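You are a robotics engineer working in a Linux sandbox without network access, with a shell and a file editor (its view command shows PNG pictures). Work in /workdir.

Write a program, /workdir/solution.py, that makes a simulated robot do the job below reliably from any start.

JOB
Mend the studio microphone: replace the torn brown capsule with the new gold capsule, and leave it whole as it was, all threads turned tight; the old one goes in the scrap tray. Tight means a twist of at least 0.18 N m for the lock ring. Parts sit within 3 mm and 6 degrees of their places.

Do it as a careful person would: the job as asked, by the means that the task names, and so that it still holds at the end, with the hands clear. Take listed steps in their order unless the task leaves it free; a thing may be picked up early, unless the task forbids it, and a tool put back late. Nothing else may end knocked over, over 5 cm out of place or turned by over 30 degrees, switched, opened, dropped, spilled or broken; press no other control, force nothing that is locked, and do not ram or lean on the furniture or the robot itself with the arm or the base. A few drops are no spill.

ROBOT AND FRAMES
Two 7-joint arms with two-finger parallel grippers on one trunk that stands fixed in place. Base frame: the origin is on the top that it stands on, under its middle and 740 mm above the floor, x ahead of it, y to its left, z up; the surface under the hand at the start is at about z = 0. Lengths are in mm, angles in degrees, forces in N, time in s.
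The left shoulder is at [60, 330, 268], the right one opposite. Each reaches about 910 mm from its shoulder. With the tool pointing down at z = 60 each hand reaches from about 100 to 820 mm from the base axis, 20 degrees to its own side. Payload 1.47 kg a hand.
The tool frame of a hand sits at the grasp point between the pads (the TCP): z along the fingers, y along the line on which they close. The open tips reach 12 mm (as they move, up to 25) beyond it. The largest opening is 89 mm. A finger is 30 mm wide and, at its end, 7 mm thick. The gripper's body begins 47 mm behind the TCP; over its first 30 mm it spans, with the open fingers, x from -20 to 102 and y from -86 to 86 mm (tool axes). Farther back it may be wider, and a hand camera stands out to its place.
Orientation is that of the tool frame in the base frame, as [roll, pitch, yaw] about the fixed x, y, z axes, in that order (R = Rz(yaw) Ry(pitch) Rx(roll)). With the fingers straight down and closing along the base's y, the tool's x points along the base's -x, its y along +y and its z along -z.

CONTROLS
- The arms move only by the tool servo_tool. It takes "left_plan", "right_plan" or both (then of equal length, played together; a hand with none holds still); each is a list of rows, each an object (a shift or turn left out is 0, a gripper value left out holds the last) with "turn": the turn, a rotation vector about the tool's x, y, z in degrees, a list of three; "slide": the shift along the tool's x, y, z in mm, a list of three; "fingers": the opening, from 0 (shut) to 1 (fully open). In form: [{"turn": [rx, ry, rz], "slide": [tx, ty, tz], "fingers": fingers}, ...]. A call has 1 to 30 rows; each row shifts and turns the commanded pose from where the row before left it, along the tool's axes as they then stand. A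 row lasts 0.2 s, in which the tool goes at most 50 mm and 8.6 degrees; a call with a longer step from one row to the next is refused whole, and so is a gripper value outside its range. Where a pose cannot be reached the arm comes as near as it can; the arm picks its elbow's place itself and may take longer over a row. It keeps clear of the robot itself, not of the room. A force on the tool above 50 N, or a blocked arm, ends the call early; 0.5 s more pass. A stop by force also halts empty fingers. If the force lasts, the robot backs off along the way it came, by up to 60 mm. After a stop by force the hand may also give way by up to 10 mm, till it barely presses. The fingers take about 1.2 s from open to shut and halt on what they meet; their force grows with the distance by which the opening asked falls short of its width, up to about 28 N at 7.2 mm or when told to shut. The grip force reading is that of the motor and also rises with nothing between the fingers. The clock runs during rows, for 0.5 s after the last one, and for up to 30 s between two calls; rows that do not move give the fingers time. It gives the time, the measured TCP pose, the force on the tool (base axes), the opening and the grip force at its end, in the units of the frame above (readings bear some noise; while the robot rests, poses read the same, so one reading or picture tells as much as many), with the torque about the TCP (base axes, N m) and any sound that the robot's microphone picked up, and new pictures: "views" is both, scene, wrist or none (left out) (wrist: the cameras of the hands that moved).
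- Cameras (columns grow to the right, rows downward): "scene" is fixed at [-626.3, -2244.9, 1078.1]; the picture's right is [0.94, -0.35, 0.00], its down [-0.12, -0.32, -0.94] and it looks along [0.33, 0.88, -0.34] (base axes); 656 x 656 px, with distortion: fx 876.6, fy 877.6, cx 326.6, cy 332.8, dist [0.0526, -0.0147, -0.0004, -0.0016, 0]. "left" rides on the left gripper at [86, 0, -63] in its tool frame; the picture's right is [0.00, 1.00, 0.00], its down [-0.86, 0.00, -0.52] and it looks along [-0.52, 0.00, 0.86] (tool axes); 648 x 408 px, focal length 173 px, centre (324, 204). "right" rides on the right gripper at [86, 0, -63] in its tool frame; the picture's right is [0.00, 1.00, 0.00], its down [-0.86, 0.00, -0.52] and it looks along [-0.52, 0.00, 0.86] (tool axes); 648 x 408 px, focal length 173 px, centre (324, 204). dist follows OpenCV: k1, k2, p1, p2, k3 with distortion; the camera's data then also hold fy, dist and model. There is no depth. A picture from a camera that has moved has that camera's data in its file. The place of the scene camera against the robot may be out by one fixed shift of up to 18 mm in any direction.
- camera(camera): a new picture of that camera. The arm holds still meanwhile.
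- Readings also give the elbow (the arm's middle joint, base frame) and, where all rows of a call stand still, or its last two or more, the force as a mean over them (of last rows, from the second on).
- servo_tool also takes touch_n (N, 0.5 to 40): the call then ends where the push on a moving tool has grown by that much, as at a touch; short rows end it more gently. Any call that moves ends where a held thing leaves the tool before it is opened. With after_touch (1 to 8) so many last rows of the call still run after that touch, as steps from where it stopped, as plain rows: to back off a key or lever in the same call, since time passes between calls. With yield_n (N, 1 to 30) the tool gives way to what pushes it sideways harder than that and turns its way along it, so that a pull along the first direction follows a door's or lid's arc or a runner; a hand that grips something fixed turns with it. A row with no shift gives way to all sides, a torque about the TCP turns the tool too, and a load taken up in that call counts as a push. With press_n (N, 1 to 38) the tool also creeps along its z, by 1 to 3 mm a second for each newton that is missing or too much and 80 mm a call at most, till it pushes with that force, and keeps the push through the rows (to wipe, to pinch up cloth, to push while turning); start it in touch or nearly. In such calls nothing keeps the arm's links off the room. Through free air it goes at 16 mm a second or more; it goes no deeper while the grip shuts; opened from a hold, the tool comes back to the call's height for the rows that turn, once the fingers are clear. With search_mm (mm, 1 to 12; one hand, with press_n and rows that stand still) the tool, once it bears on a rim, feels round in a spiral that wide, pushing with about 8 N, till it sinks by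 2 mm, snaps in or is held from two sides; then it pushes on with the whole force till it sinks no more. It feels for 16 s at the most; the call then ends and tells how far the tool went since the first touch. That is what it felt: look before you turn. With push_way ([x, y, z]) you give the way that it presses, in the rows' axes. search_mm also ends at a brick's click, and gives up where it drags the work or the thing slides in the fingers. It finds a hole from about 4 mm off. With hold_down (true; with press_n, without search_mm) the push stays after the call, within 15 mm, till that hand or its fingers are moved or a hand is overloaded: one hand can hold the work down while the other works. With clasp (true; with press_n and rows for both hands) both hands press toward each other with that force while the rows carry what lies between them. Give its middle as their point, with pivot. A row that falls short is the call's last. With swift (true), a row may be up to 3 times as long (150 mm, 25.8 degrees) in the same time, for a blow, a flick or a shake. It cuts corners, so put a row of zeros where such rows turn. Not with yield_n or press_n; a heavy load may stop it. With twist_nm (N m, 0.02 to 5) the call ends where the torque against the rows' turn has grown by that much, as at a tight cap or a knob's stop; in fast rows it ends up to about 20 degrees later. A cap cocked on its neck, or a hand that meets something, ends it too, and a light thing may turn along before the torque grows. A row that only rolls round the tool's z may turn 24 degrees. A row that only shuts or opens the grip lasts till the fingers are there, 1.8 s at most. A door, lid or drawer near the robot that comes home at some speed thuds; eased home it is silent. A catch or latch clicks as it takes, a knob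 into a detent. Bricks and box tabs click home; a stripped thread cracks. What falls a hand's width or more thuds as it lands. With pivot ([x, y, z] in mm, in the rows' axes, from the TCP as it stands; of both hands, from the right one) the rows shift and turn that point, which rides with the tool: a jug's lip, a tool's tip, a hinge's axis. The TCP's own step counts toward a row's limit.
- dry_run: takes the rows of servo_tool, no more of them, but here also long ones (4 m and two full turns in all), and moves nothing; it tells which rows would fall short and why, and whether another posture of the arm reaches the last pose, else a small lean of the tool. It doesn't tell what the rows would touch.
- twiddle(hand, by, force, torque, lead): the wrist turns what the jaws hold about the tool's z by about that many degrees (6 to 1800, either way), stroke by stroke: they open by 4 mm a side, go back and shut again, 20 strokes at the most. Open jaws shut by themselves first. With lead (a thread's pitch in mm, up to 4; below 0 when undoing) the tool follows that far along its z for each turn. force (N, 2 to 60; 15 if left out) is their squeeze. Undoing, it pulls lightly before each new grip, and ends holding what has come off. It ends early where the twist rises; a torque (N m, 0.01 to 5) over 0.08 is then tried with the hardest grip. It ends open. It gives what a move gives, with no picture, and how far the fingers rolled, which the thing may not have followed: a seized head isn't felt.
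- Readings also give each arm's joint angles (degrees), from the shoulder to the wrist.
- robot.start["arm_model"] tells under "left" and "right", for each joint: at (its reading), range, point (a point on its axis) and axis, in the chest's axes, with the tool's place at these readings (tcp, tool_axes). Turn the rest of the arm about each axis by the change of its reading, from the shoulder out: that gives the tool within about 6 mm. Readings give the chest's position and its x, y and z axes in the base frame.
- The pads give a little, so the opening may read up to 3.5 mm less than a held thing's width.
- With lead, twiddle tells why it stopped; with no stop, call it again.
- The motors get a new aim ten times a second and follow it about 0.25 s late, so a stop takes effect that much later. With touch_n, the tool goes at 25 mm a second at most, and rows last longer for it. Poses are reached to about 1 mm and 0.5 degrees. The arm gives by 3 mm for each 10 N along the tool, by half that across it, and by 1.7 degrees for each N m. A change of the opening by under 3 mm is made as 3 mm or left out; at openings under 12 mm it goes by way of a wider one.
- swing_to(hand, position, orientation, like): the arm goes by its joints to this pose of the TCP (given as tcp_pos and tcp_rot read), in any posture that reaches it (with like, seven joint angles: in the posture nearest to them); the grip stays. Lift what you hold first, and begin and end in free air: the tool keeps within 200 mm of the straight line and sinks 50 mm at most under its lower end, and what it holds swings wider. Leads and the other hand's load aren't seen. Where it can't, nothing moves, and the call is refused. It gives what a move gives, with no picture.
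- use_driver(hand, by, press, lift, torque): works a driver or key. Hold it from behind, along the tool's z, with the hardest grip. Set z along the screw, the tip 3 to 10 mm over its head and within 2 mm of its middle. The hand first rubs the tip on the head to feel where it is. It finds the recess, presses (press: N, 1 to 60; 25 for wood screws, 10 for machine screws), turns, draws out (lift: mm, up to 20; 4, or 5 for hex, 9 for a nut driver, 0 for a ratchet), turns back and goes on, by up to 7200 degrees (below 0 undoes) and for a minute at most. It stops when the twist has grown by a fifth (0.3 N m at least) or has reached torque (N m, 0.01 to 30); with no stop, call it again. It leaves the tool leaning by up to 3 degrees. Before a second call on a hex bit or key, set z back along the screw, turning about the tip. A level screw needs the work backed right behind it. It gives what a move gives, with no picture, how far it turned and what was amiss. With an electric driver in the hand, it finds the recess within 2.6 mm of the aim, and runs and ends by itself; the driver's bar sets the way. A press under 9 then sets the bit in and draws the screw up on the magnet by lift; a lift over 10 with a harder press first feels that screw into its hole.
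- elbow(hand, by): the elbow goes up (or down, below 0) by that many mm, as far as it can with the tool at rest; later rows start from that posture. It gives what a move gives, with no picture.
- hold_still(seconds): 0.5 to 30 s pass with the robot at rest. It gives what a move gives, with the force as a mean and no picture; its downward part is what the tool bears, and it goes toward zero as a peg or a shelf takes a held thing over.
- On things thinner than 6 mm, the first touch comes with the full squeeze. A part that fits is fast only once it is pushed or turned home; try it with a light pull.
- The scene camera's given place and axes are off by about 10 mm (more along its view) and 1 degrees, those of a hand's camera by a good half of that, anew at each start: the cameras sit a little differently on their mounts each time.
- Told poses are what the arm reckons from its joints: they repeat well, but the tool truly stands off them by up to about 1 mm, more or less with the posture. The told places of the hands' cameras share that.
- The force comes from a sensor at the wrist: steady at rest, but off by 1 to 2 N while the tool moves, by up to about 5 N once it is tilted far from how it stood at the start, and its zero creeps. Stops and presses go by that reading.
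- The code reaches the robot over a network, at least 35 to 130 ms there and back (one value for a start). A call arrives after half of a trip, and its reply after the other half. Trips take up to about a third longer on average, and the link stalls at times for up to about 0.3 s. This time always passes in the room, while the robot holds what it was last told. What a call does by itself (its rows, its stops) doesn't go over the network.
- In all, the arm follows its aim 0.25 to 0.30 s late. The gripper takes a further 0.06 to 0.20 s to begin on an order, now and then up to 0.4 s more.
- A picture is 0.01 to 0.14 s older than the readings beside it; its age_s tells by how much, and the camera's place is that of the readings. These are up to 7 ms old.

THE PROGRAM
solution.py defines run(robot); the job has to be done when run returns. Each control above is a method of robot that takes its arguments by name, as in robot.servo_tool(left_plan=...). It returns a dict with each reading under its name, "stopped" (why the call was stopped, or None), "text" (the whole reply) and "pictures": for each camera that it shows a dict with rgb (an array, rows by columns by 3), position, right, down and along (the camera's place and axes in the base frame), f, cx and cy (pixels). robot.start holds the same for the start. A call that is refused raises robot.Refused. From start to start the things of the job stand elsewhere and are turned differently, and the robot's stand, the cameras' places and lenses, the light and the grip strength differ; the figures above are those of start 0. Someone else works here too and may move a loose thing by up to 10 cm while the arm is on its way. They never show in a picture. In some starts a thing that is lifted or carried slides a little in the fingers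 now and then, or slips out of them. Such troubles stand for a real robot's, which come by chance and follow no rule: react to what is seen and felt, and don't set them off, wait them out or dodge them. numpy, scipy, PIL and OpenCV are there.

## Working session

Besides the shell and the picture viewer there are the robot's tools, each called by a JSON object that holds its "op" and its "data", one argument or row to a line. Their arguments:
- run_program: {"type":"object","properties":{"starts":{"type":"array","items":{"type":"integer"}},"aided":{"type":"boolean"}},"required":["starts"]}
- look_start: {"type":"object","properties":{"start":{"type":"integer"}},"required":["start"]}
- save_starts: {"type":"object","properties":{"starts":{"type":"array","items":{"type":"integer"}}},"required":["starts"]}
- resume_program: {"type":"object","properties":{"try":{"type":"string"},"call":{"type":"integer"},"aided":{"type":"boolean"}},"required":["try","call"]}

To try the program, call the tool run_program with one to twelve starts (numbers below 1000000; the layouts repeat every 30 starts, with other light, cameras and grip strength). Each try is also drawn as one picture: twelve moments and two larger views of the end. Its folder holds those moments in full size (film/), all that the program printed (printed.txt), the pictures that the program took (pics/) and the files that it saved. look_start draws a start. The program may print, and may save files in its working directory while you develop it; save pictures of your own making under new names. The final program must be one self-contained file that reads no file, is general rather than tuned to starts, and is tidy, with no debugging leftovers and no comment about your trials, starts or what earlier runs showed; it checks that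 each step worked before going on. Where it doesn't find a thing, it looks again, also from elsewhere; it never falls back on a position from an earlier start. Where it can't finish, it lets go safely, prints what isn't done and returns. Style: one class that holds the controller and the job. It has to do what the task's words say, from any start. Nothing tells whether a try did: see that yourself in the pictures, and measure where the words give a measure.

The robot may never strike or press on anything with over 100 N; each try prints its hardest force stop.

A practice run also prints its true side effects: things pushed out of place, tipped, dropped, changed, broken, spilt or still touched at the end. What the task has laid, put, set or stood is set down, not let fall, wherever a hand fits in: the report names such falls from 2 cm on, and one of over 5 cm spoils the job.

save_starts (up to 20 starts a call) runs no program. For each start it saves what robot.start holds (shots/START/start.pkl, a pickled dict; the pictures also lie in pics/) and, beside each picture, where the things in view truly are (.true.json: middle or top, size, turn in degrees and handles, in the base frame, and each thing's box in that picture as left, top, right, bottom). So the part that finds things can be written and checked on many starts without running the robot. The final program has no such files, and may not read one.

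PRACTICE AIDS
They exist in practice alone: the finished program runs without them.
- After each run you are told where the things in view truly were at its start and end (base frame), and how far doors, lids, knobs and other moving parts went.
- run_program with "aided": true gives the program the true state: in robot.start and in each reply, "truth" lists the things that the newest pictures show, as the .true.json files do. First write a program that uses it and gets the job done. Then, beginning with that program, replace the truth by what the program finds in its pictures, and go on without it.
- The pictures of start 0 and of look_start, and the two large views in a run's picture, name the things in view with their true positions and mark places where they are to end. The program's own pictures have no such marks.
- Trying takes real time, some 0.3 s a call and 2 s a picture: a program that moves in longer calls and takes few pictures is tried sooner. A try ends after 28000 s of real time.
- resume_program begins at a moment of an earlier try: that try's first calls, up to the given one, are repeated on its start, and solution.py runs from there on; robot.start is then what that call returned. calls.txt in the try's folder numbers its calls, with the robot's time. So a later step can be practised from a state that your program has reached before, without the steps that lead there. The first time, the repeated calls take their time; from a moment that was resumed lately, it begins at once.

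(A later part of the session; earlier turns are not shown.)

View /workdir/v/j.png

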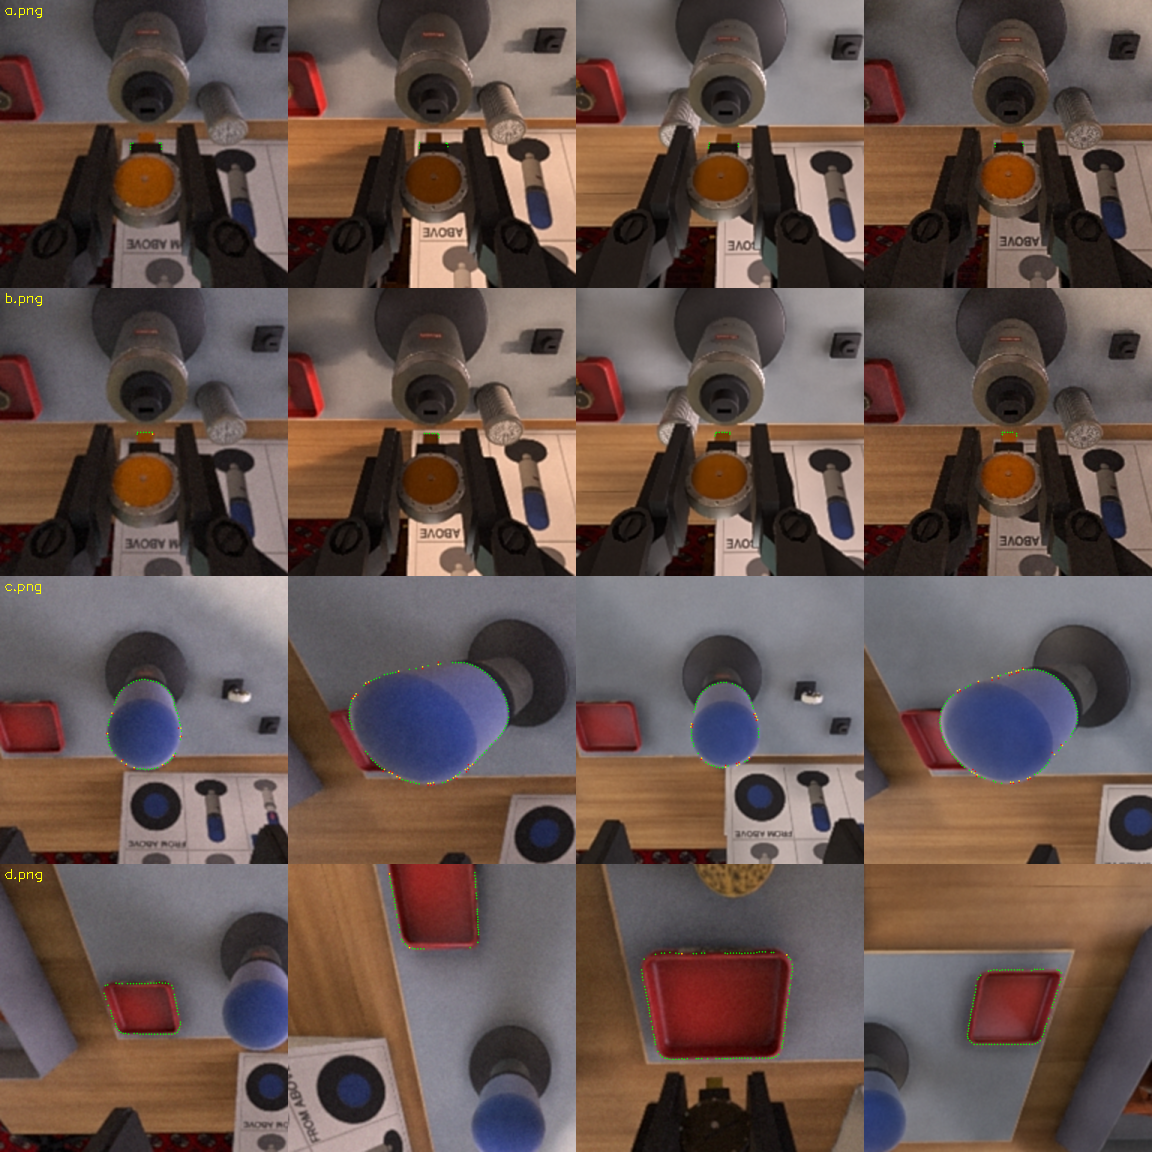

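```bash
cd /workdir && ls dev runs | head -100 && cat dev/v1.py
```

```text
dev:
base.py
cal1.py
cal2.py
cams.pkl
data.py
dims.py
dims2.py
dims3.py
e1.py
e10.py
e11.py
e12.py
e13.py
e14.py
e15.py
e16.py
e17.py
e2.py
e3.py
e4.py
e5.py
e6.py
e7.py
e8.py
e9.py
head.py
kin.py
tail.py
v1.py
vis.py

runs:
003_start8
004_start8
005_start8
006_start8
007_start8
008_start8
009_start8
010_start8
011_start8
012_start8
013_start8
014_start8
015_start8
016_start8
017_start8
018_start0
019_start0
020_start1
020_start15
020_start2
020_start5
021_start1
021_start10
021_start13
021_start15
021_start2
021_start24
021_start3
021_start4
021_start5
021_start6
021_start7
021_start9
022_start0
022_start1
022_start2
022_start24
022_start3
022_start4
022_start6
022_start9
023_start0
023_start1
023_start13
023_start2
023_start24
023_start3
023_start4
023_start6
023_start7
023_start9
import numpy as np, cv2, pickle
from scipy.spatial.transform import Rotation as Ro
np.set_printoptions(precision=1,suppress=True,linewidth=200)
DOWN=np.diag([-1.,1.,-1.])
def axes(yaw,pitch=0.): return Ro.from_euler('yz',[pitch,yaw],degrees=True).as_matrix()@DOWN
def at(xy,z): return np.array([xy[0],xy[1],z],float)
class Fail(Exception): pass
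class J:
    def __init__(s,robot):
        s.r=robot; s.st=robot.start; s.shots=[]; s.truth={}; s.prev={}
        s.aim={h:s.pose(h) for h in('left','right')}; s.yaw=0.; s.pitch=0.; s.zero=np.zeros(6); s.heard=''
    def pose(s,h='right'):
        return np.array(s.st[h+'_tcp_pos'],float),Ro.from_euler('xyz',s.st[h+'_tcp_rot'],degrees=True).as_matrix()
    @property
    def p(s): return s.pose()[0]
    def wrench(s): return np.r_[s.st['right_ft_force'],s.st['right_moment']]-s.zero
    def log(s,t):
        w=s.wrench(); print(f"{s.st['clock']:.0f} {t}: p {s.p} F {w[:3]} M {np.round(w[3:]*100).astype(int)} w {s.st['right_gripper_width']} g {s.st['right_grasp_force']}")
    def tare(s):
        s.send([{}]*3); s.zero=s.zero+s.wrench()
    def send(s,rows,h='right',**k):
        s.st=s.r.servo_tool(**{h+'_plan':rows},**k)
        p0,R=s.aim[h]; p=p0
        for r in rows:
            p=p+R@np.array(r.get('slide',[0,0,0.])); R=R@Ro.from_rotvec(r.get('turn',[0,0,0]),degrees=True).as_matrix()
        stop=s.st['stopped']
        if stop and "row's line" in stop and np.linalg.norm(p-p0)>0:
            d=(p-p0)/np.linalg.norm(p-p0); p=p0+d*(d@(s.pose(h)[0]-p0))
        elif stop:
            p,R=s.pose(h)
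            if 'torque' not in stop: print('   STOP',stop)
        elif 'out of reach' in s.st['text']:
            print(s.st['text'][:300]); raise Fail('reach')
        s.aim[h]=(p,R)
        extra=[x for x in s.st['text'].split('\n') if not any(x.startswith(k) for k in ('clock','left_','right_','chest','left joints','right joints','stopped in','head '))]
        if extra: print('   |',' | '.join(extra)[:300])
        s.heard=' '.join(extra)
        return stop
    def move(s,p=None,yaw=None,pitch=None,step=45,turn=8,still=0,**k):
        p0,R=s.aim['right']; p=p0 if p is None else np.array(p,float)
        y0=np.degrees(np.arctan2(-R[0,1],R[1,1])); q=s.pose()[0]
        ref=np.degrees(np.arctan2(q[1]+330,q[0]-60))-180-s.st['right_joint angles'][6]
        y0+=360*round((ref-y0)/360)
        yaw=s.yaw if yaw is None else yaw; pitch=s.pitch if pitch is None else pitch
        n=max(1,int(np.ceil(max(np.linalg.norm(p-p0)/step,np.hypot(yaw-y0,pitch-s.pitch)/turn))))
        rows=[]
        for i in range(0 if turn>8.5 else 1,n+1):
            R1=axes(y0+(yaw-y0)*i/n,s.pitch+(pitch-s.pitch)*i/n)
            rv=Ro.from_matrix(R.T@R1).as_rotvec(degrees=True); sl=R.T@(p-p0)/n*(i>0)
            rows.append({'turn':[round(float(v),4) for v in rv],'slide':[round(float(v),4) for v in sl]}); R=R1
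        rows+=[{}]*still; s.yaw,s.pitch=yaw,pitch
        for i in range(0,len(rows),30):
            stop=s.send(rows[i:i+30],**k)
            if stop:
                R=s.aim['right'][1]; y=np.degrees(np.arctan2(-R[0,1],R[1,1])); q=s.p
                ref=np.degrees(np.arctan2(q[1]+330,q[0]-60))-180-s.st['right_joint angles'][6]
                s.yaw=y+360*round((ref-y)/360)
                return stop
    def shift(s,d,**k): return s.move(s.aim['right'][0]+d,**k)
    def trim(s,p):
        for i in range(3):
            e=np.array(p)-s.p; e[2]=0
            if np.abs(e).max()<0.45: break
            s.shift(e*0.8,step=5)
    def grip(s,w): return s.send([{'fingers':float(np.clip(w/89.,0,1))}])
    def look(s,tag,cam='right'):
        r=s.r.camera(camera=cam); pic=dict(r['pictures'][cam]); pic['png']=cv2.imencode('.png',pic.pop('rgb'))[1]
        s.shots.append({'tag':tag,'cam':cam,'pic':pic,'st':{k:v for k,v in s.st.items() if k not in('pictures','truth','arm_model')},'truth':r.get('truth')})
        for x in r.get('truth',[]):
            if 'centre' in x: s.truth[x['name']]=x
    def T(s,n): return np.array(s.truth[n]['centre'][:2],float) if n in s.truth else s.M
    def rel(s,n,t):
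        x=s.truth[n]; print(f" {t}: {n} at {np.array(x['centre']).astype(int)} y {x['yaw']:.0f} t {x['tilt']} rel {np.array(x['centre'])-s.p}")
    def rmax(s,z): return 705-max(0,z-130)*0.32
    def travel(s,xy,z,H,yaw=0.):
        S=np.array([60.,-330.])
        def top(q): return min(H,130+(705-np.linalg.norm(q-S))/0.32)
        def inner(q): r=np.linalg.norm(q-S); return S+(q-S)*min(1,s.rmax(H)/r)
        a=s.aim['right'][0]; xy=np.array(xy,float)
        if a[2]<H-1:
            s.move(at(a,max(a[2],top(a[:2]))))
            if top(a[:2])<H: s.move(at(inner(a[:2]),H))
        s.move(at(inner(xy),H),yaw,0.)
        if top(xy)<H: s.move(at(xy,max(z,top(xy))))
        s.move(at(xy,z))
    def lower(s,z,step=3,n=3.5):
        while True:
            if not s.move(at(s.aim['right'][0],z),step=step,touch_n=n): return False
            s.shift([0,0,-2],still=2)
            if s.wrench()[2]>1.8:
                s.move(at(s.aim['right'][0],s.p[2])); return True
            if s.aim['right'][0][2]<=z: return False
    def feed(s,dz,done,n):
        lat=np.zeros(2); peak=0
        for i in range(n):
            F=s.wrench()[:3]
            lat=0.7*lat+0.25*F[:2] if abs(F[2])>1.5 else lat*0
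            s.shift(np.r_[lat,dz],step=5,still=2); F=s.wrench()[:3]
            peak=max(peak,abs(F[2]))
            if done(F,peak): break
        return peak
    def pick(s,n,foot,off,wopen,w,H):
        s.travel(s.T(n),max(120,foot+off+(75 if n!='lock ring' else 40)) if foot<100 else H,H); s.grip(wopen); s.look('hover '+n)
        for k in range(3):
            q=s.T(n); e=np.linalg.norm(q-s.p[:2])
            if e<4: break
            print('MOVED',n,e); s.travel(q,s.p[2],H); s.look('hover '+n)
        s.move(at(q,s.aim['right'][0][2])); s.tare()
        if s.lower(foot+off,step=5,n=5): s.look('blocked'); s.rel(n,'blocked'); raise Fail('blocked '+n)
        s.trim(at(q,0)); s.look('grasp '+n); s.grip(w)
        for k in range(4):
            if w<56 or 56.3<=s.st['right_gripper_width']<=57.3: break
            w+=56.8-s.st['right_gripper_width']; s.log('retry'); s.grip(62); s.grip(w)
        s.log('gripped '+n)
        s.shift([0,0,12],step=3); s.look('lifted '+n); s.rel(n,'lifted')
    def park(s,n,xy,off,wopen,H):
        s.travel(xy,12+off+25,H); s.look('carried '+n); s.rel(n,'carried'); s.tare()
        dz=s.p[2]-s.truth[n]['foot_top_z'][0]
        s.move(at(xy,12+dz+4),step=10)
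        if n=='windscreen': s.shift([0,0,-5],step=2)
        else: s.lower(12+dz-5,step=1.5,n=3)
        s.grip(wopen); s.look('released '+n); s.rel(n,'parked')
    def place(s,n,top,seat,wopen,H):
        dz=s.p[2]-s.truth[n]['foot_top_z'][0]
        s.travel(s.M,top+dz+22,max(H,top+dz+22)); s.look('over '+n); s.rel(n,'over')
        M=s.T('studio microphone')
        if np.linalg.norm(M-s.M)>2: print('MOVED mic',M); s.M=M
        if n=='windscreen': s.grip(56.9); s.log('relaxed')
        dz=s.p[2]-s.truth[n]['foot_top_z'][0]; o=s.p[:2]-s.T(n); o[1]=0
        if abs(o[0])<1: o[0]=0
        s.move(at(s.M+o,top+dz+6)); s.trim(at(s.M+o,0)); s.look('entry '+n); s.tare()
        s.lower(seat+dz-(2 if n!='windscreen' else 0),step=2.5,n=3.5); s.log('down '+n); s.look('down '+n)
        s.grip(wopen); s.look('seated '+n); s.rel(n,'seated')
    def centre(s):
        a=s.aim['right'][0]; y=s.aim['right'][1][:2,1]
        s.M=s.M+y*(y@(s.p[:2]-s.M))*0.8
    def hand(s,w):
        B=[(-16,16,w/2+13,-23),(-16,16,w/2+48,18),(-27,37,57,47),(37,112,20,56),(-62,-27,22,78),(-50,50,55,110)]
        P=[]
        for x0,x1,y,z in B:
            X,Y=np.meshgrid(np.linspace(x0,x1,int((x1-x0)/12)+2),np.linspace(-y,y,int(y/6)+2)); P.append(np.c_[X.ravel(),Y.ravel(),-z+0*X.ravel()])
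        return np.vstack(P)
    def clear(s,p,R,w,obs):
        P=p+s.hand(w)@R.T
        return min(np.maximum(np.linalg.norm(P[:,:2]-q,axis=1)-r,P[:,2]-top).min() for q,r,top in obs)
    def plan(s):
        M=s.M; T=s.T('scrap tray'); C=s.T('new gold capsule')
        obs=[(M,29,235),(M,60,28),(T+[0,15],50,34),(T-[0,15],50,34),(C,18,65),(M+[75,200],18,31)]; hands=[(at(C,57),48)]
        spots={}
        for n,r,h,z,w in(('windscreen',29,73,45,80),('lock ring',29,16,39,74),('head basket',25,66,45,62),('inner screen',19,56,43,57)):
            best=None
            for dx in np.arange(-100,101,20.):
                for dy in np.arange(-220,221,20.):
                    q=M+[dx,dy]; d=np.linalg.norm(q-[60,-330])
                    if not 240<d<660 or np.linalg.norm(q-[60,330])<215: continue
                    c=min([s.clear(at(q,z),DOWN,w,obs)]+[s.clear(a,DOWN,b,[(q,r,12+h)]) for a,b in hands]+[np.linalg.norm(q-o)-r-ro for o,ro,_ in obs])
                    sc=min(c,26)-0.02*np.hypot(dx,dy)
                    if best is None or sc>best[0]: best=(sc,q,c)
            spots[n]=best[1]; obs.append((best[1],r,12+h)); hands.append((at(best[1],z),w)); print(n,best[1]-M,round(best[2]))
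        return spots
    def run(s):
        p,R=s.aim['left']; S=np.array([60,330,0.]); v=p-S; a=np.degrees(np.arctan2(v[1],v[0])); n=int(abs(65-a)/5)+1; rows=[]
        for i in range(n):
            Q=Ro.from_euler('z',(65-a)/n,degrees=True).as_matrix(); v1=Q@v
            rows.append({'slide':list(map(float,R.T@(v1-v))),'turn':list(map(float,R.T@[0,0,(65-a)/n]))}); v=v1; R=Q@R
        s.send(rows,'left'); s.look('first'); s.look('scene','scene')
        s.M=s.T('studio microphone'); M=s.M
        s.move(at(M,340)); s.look('cal')
        for y in (-90,-180,-270): s.move(yaw=y,turn=23); s.look('cal')
        s.move(yaw=0,turn=23); s.move(at(M+[40,-110],290)); s.look('cal'); s.move(at(M+[40,90],290)); s.look('cal')
        spots=s.plan()
        s.pick('windscreen',162,33,80,56.9,280); s.M=s.T('studio microphone')
        s.move(at(s.M,262),step=5); s.look('off'); s.rel('windscreen','off'); s.grip(52.5); s.look('tightened'); s.rel('windscreen','tightened'); s.park('windscreen',spots['windscreen'],33,78,275)
        s.travel(s.M,260,275); s.grip(70); s.look('hover ring')
        M=s.T('studio microphone')
        if np.linalg.norm(M-s.M)>2: print('MOVED mic',M); s.M=M
        s.move(at(s.M,260)); s.move(at(s.M,182),step=20); s.trim(at(s.M,0)); s.look('grasp ring'); s.tare()
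        s.lower(166,step=1,n=2.5); s.zr=s.p[2]+1.5; s.log('palm')
        turned=0; free=False
        while not free and turned<2000:
            s.move(at(s.M,s.zr),yaw=-270,turn=23); s.grip(0)
            if not turned:
                pk=0
                for i in range(3): s.move(yaw=s.yaw+0.8,still=2); pk=min(pk,s.wrench()[5])
                s.move(yaw=-260,turn=2); s.log(f'breakaway {pk:.2f}')
            for part in ([270] if turned<800 else [90,90,90]):
                turned+=part; y=-270+(turned-1)%270+1
                s.move(at(s.M,s.zr+(y+270)/180),yaw=y,turn=15)
                if turned>800:
                    s.shift([0,0,2.5],step=3,still=2)
                    if s.wrench()[2]>-1.8: free=True; break
                    s.shift([0,0,-2.5])
            if not free: s.grip(67)
        s.log(f'free after {turned}+20'); s.look('ring free'); s.rel('lock ring','free')
        s.move(at(s.M,262),step=8); s.move(yaw=0,turn=23); s.park('lock ring',spots['lock ring'],27,72,275)
        s.pick('head basket',152,33,62,0,260); s.move(at(s.M,255),step=6); s.park('head basket',spots['head basket'],33,62,265)
        s.pick('inner screen',152,31,57,0,250); s.move(at(s.M,248),step=6); s.park('inner screen',spots['inner screen'],31,57,255)
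        n='torn brown capsule'
        s.travel(s.T(n),240,250); s.grip(48); s.look('hover '+n); s.move(at(s.T(n),240)); s.move(at(s.T(n),194),step=15); s.trim(at(s.T(n),0)); s.look('grasp '+n); s.tare(); s.grip(0)
        z0=s.p[2]
        def done(F,pk):
            if abs(F[2])>9: s.log('pull')
            return 'pop' in s.heard or s.p[2]-z0>3 or pk>30
        pk=s.feed(1.2,done,22); print('PULL',pk,s.heard); s.look('pulled'); s.rel(n,'pulled'); s.rel('studio microphone','pulled')
        if 'pop' not in s.heard: s.shift([0,0,z0-s.aim['right'][0][2]],step=1); s.grip(50); s.look('x'); raise Fail('no pop')
        s.travel(s.T('scrap tray'),140,240); s.look('over tray'); s.rel(n,'over tray'); T=s.T('scrap tray')
        s.move(at(T+[8,0],110),pitch=30); s.move(at(T+[8,0],60)); s.tare(); s.lower(30,step=1.5,n=2.5); s.grip(38); s.look('released '+n); s.move(at(T+[20,0],110)); s.move(pitch=0); s.look('tray'); s.rel(n,'in tray')
        n='new gold capsule'
        s.pick(n,22,35,48,0,240); s.shift([0,0,10]); 
        s.travel(s.M,222,232); s.look('over '+n); s.rel(n,'over')
        dz=s.p[2]-s.truth[n]['foot_top_z'][0]; o=s.p[:2]-s.T(n); o[1]=0
        if abs(o[0])<1: o[0]=0
        s.M=s.T('studio microphone'); s.move(at(s.M+o,168+dz+3)); s.trim(at(s.M+o,0)); s.look('entry '+n); s.tare()
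        s.feed(-1.5,lambda F,pk:pk>2,9); s.log('entered'); s.look('down '+n); s.rel(n,'down')
        s.grip(38); s.move(at(s.M,233),step=12); s.grip(0); s.look('push'); s.rel(n,'standing'); s.tare()
        pk=s.feed(-2,lambda F,pk:'snap' in s.heard or pk>44,22); print('PUSH',pk,s.heard); s.log('pushed')
        s.move(at(s.M,240),step=5); s.grip(57); s.look('seated '+n); s.rel(n,'seated')
        s.pick('inner screen',12,31,57,0,255); s.place('inner screen',202,152,57,255)
        s.pick('head basket',12,33,62,0,262); s.place('head basket',208,152,62,262)
        s.pick('lock ring',12,27,74,0,270); s.place('lock ring',218,149.5,68,270)
        left=turned; tight=False
        for k in range(12):
            s.move(at(s.M,s.zr+1.5),step=5); s.move(yaw=0,turn=23); s.tare(); s.grip(0)
            if k==0: s.shift([0,0,-1])
            fast=min(270,max(0,left-130))
            stop=None
            if fast: stop=s.move(at(s.M,s.aim['right'][0][2]-fast/180),yaw=-fast,turn=14,twist_nm=0.15)
            if not stop and fast<270: stop=s.move(at(s.M,s.zr),yaw=-270,turn=1.6,twist_nm=0.09)
            left+=s.yaw; s.log(f'stroke left {left:.0f} {bool(stop)}')
            if stop:
                for i in range(14):
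                    s.move(yaw=s.yaw-0.4,still=2); print('  ',round(s.yaw,1),round(s.wrench()[5],2),s.p[2],end=';')
                    if s.wrench()[5]>0.27: tight=True; break
            s.grip(67)
            if tight: break
        s.move(yaw=0,turn=23); s.look('tight'); s.rel('lock ring','tight'); s.rel('head basket','tight')
        s.pick('windscreen',12,33,80,52.5,280); s.place('windscreen',218,163,80,280)
        s.move(at(s.M,300)); s.look('end'); s.rel('windscreen','end'); s.rel('studio microphone','end')
def run(robot):
    j=J(robot)
    import contextlib,traceback
    with open('log.txt','w') as f, contextlib.redirect_stdout(f):
        try: j.run()
        except Exception as e: print('FAIL',traceback.format_exc()[-600:])
        finally: pickle.dump(j.shots,open('shots.pkl','wb'))
```

```bash
cd /workdir && cat dev/vis.py dev/data.py dev/cal2.py
```

```text
import numpy as np, cv2
from types import SimpleNamespace as NS
from scipy.spatial.transform import Rotation as Ro
from scipy.optimize import least_squares
np.set_printoptions(precision=2,suppress=True,linewidth=200)
def rot(v): return Ro.from_rotvec(v,degrees=True).as_matrix()
T0=np.array([86.1,0,-62.6]); A=np.radians(31.2)
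R0=np.array([[0,1,0],[-np.cos(A),0,-np.sin(A)],[-np.sin(A),0,np.cos(A)]]).T
def mkview(s):
    st=s['st']; p=s['pic']
    return NS(img=p['rgb'].astype(np.float32),p=np.array(st['right_tcp_pos'],float),R=Ro.from_euler('xyz',st['right_tcp_rot'],degrees=True).as_matrix(),f=p['f'],c=np.array([p['cx'],p['cy']]),w=st['right_gripper_width'],tag=s['tag'],T=s['T'])
def project(v,P,cam):
    Q=((P-v.p)@v.R-T0-cam[:3])@R0@rot(cam[3:6])
    return v.c+v.f*Q[...,:2]/np.maximum(Q[...,2:],10)
def lathe(profile,n=64):
    a=np.linspace(0,2*np.pi,n,endpoint=False)
    return np.vstack([np.c_[r*np.cos(a),r*np.sin(a),z+0*a] for r,z in profile])
def box(x0,x1,y0,y1,z0,z1): return np.array([[x,y,z] for x in(x0,x1) for y in(y0,y1) for z in(z0,z1)],float)
def sample(img,px):
    sh=px.shape[:-1]; q=px.reshape(-1,sh[-1],2).astype(np.float32)
    return cv2.remap(img,q[...,0],q[...,1],cv2.INTER_LINEAR,borderMode=cv2.BORDER_REPLICATE).reshape(sh+img.shape[2:])
def outline(px,body,gap=2.):
    a=cv2.convexHull(px.astype(np.float32),returnPoints=False).ravel(); b=np.roll(a,-1)
    d=px[b]-px[a]; L=np.linalg.norm(d,axis=1); S=np.r_[0,np.cumsum(L)]
    s=np.linspace(0,S[-1],int(np.clip(S[-1]/gap,24,600)),endpoint=False); k=np.searchsorted(S,s,'right')-1; u=((s-S[k])/L[k])[:,None]
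    return body[a[k]]*(1-u)+body[b[k]]*u, np.c_[d[k,1],-d[k,0]]/L[k,None]
def mask(v,hulls,grow=0):
    m=np.zeros(v.img.shape[:2],np.uint8)
    for px in hulls: cv2.fillConvexPoly(m,cv2.convexHull(np.round(np.clip(px,-4000,4000)).astype(np.int32)),1)
    if grow: m=cv2.dilate(m,np.ones((2*grow+1,)*2,np.uint8))
    return m
def free(m,px,b=5):
    h,w=m.shape; i=np.round(px).astype(int); ok=(i[:,0]>=b)&(i[:,0]<w-b)&(i[:,1]>=b)&(i[:,1]<h-b)
    ok[ok]=m[i[ok,1],i[ok,0]]==0
    return ok
def fingers(v):
    out=[]
    for s in(-1,1):
        for B in (box(-16,16,s*v.w/2,s*(v.w/2+13),-20,25),box(-16,20,s*(v.w/2+2),s*(v.w/2+50),-50,-12)): out.append(v.p+B@v.R.T)
    return out
def seek(img,px,n,reach,colour=None):
    s=np.arange(-reach-1,reach+1.01,.5); t=n[:,::-1]*[1,-1]
    prof=sum(sample(img,px[:,None]+s[:,None]*n[:,None]+k*t[:,None]) for k in(-1,0,1))/3
    g=(prof[:,2:]-prof[:,:-2]); s=s[1:-1]
    g=np.linalg.norm(g,axis=2) if colour is None else np.maximum(g@colour,0)
    k=np.argmax((g*np.exp(-.5*(s/reach)**2))[:,1:-1],axis=1)+1; i=np.arange(len(k))
    a,b,c=g[i,k-1],g[i,k],g[i,k+1]
    off=s[k]+.25*np.clip((a-c)/np.minimum(a-2*b+c,-1e-6),-1,1)
    return off,b*((b>=a)&(b>=c))
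WOOD=np.array([.75,0,-.75]); DARK=np.ones(3)/1.7
def placed(P,x): return P@rot(x[3:6]).T+x[:3]
def grid(x0,x1,y0,y1,z0,z1): return box(x0,x1,y0,y1,z0,z1)
def fit(views,things,x,spread,reaches,hidden=lambda v,x:[]):
    """things: list of list of (points, colour); x: rows of 6, row 0 the camera."""
    x=np.array(x,float); x0=x.copy(); spread=np.array(spread,float); on=spread>0
    for reach in reaches:
        obs=[]; total=0
        for v in views:
            cover=[project(v,B,x[0]) for B in fingers(v)+hidden(v,x)]
            items=[(k,B,c,project(v,placed(B,x[k]),x[0])) for k,th in enumerate(things,1) for B,c in th]
            for i,(k,B,c,hull) in enumerate(items):
                P,n=outline(hull,B); px=project(v,placed(P,x[k]),x[0])
                ok=free(mask(v,cover+[it[3] for it in items[i+1:]],2),px); total+=ok.sum()
                if ok.sum()<3: continue
                off,g=seek(v.img,px[ok],n[ok],reach,c); good=g>3
                obs.append((v,k,P[ok][good],(px[ok]+n[ok]*off[:,None])[good],n[ok][good]))
        scale=max(.3,reach/6)
        def res(y):
            x[on]=y
            return np.concatenate([((project(v,placed(P,x[k]),x[0])-q)*n).sum(1) for v,k,P,q,n in obs]+[np.zeros(1)])
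        y=x[on].copy()
        for it in range(4):
            r=res(y); J=np.array([(res(y+e*.05)-r)/.05 for e in np.eye(len(y))]).T
            w=1/(1+(r/scale/(2 if it==0 else 1))**2)/scale**2/4; W=1/spread[on]**2
            y=y-np.linalg.solve(J.T@(J*w[:,None])+np.diag(W),J.T@(w*r)+W*(y-x0[on]))
        r=res(y)
    return x,(abs(r)<.7).sum()/max(total,1),total,obs
MAT=np.array([[x,y,0] for x in np.linspace(-136.4,136.4,2) for y in np.linspace(-256.2,256.2,2)])
def draw(v,obs,x,sc=2):
    im=cv2.resize(v.img.astype(np.uint8),None,fx=sc,fy=sc,interpolation=cv2.INTER_CUBIC)
    for vv,k,P,q,n in obs:
        if vv is v:
            px=project(v,placed(P,x[k]),x[0])
            for a,b in zip(px,q):
                good=np.linalg.norm(a-b)<.7
                cv2.circle(im,tuple(np.round((b+.5)*sc-.5).astype(int)),1,(0,255,0) if good else (255,0,0),-1)
                if not good: cv2.circle(im,tuple(np.round((a+.5)*sc-.5).astype(int)),1,(255,255,0),-1)
    return im
import pickle,cv2,numpy as np
def load(run):
    S=pickle.load(open(f'/workdir/runs/{run}/shots.pkl','rb'))
    for s in S:
        p=s['pic']
        p['rgb']=cv2.imdecode(p.pop('png'),cv2.IMREAD_COLOR)
        s['T']={x['name']:x for x in (s.get('truth') or []) if 'centre' in x}
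    return S
RUNS=[f'021_start{i}' for i in (1,2,3,4,5,6,7,10,13,15)]
def sheet(ims,out,cols,scale=1.,labels=None):
    ims=[cv2.resize(np.ascontiguousarray(i[...,::-1]),None,fx=scale,fy=scale,interpolation=cv2.INTER_CUBIC if scale>1 else cv2.INTER_AREA) for i in ims]
    if labels:
        for i,l in zip(ims,labels): cv2.putText(i,str(l),(4,14),0,0.45,(0,255,255),1)
    h=max(i.shape[0] for i in ims);w=max(i.shape[1] for i in ims); rows=(len(ims)+cols-1)//cols
    M=np.zeros((rows*h,cols*w,3),np.uint8)
    for k,i in enumerate(ims): M[k//cols*h:k//cols*h+i.shape[0],k%cols*w:k%cols*w+i.shape[1]]=i
    cv2.imwrite('/workdir/v/'+out,M)
from vis import *; from data import *
import pickle,time
out={}
for run in RUNS:
  S=load(run); M=np.r_[S[2]['T']['studio microphone']['centre'][:2],12.]
  V=[mkview(S[i]) for i in (0,2,3,4,5,6,7,8)]; t=time.time()
  x,q,n,obs=fit(V,[[(MAT,WOOD)]],[np.zeros(6),np.r_[M,0,0,0]],[[8,8,8,1,1,1],[10,10,0,0,0,3]],(10,5,3,2),lambda v,x:[lathe([(31,10),(31,226)],24)+M,box(30,120,-242,-138,0,24)+M])
  print(run,x[0],x[1]-np.r_[M,0,0,0],q,n,time.time()-t); out[run]=x
pickle.dump(out,open('cams.pkl','wb'))
```

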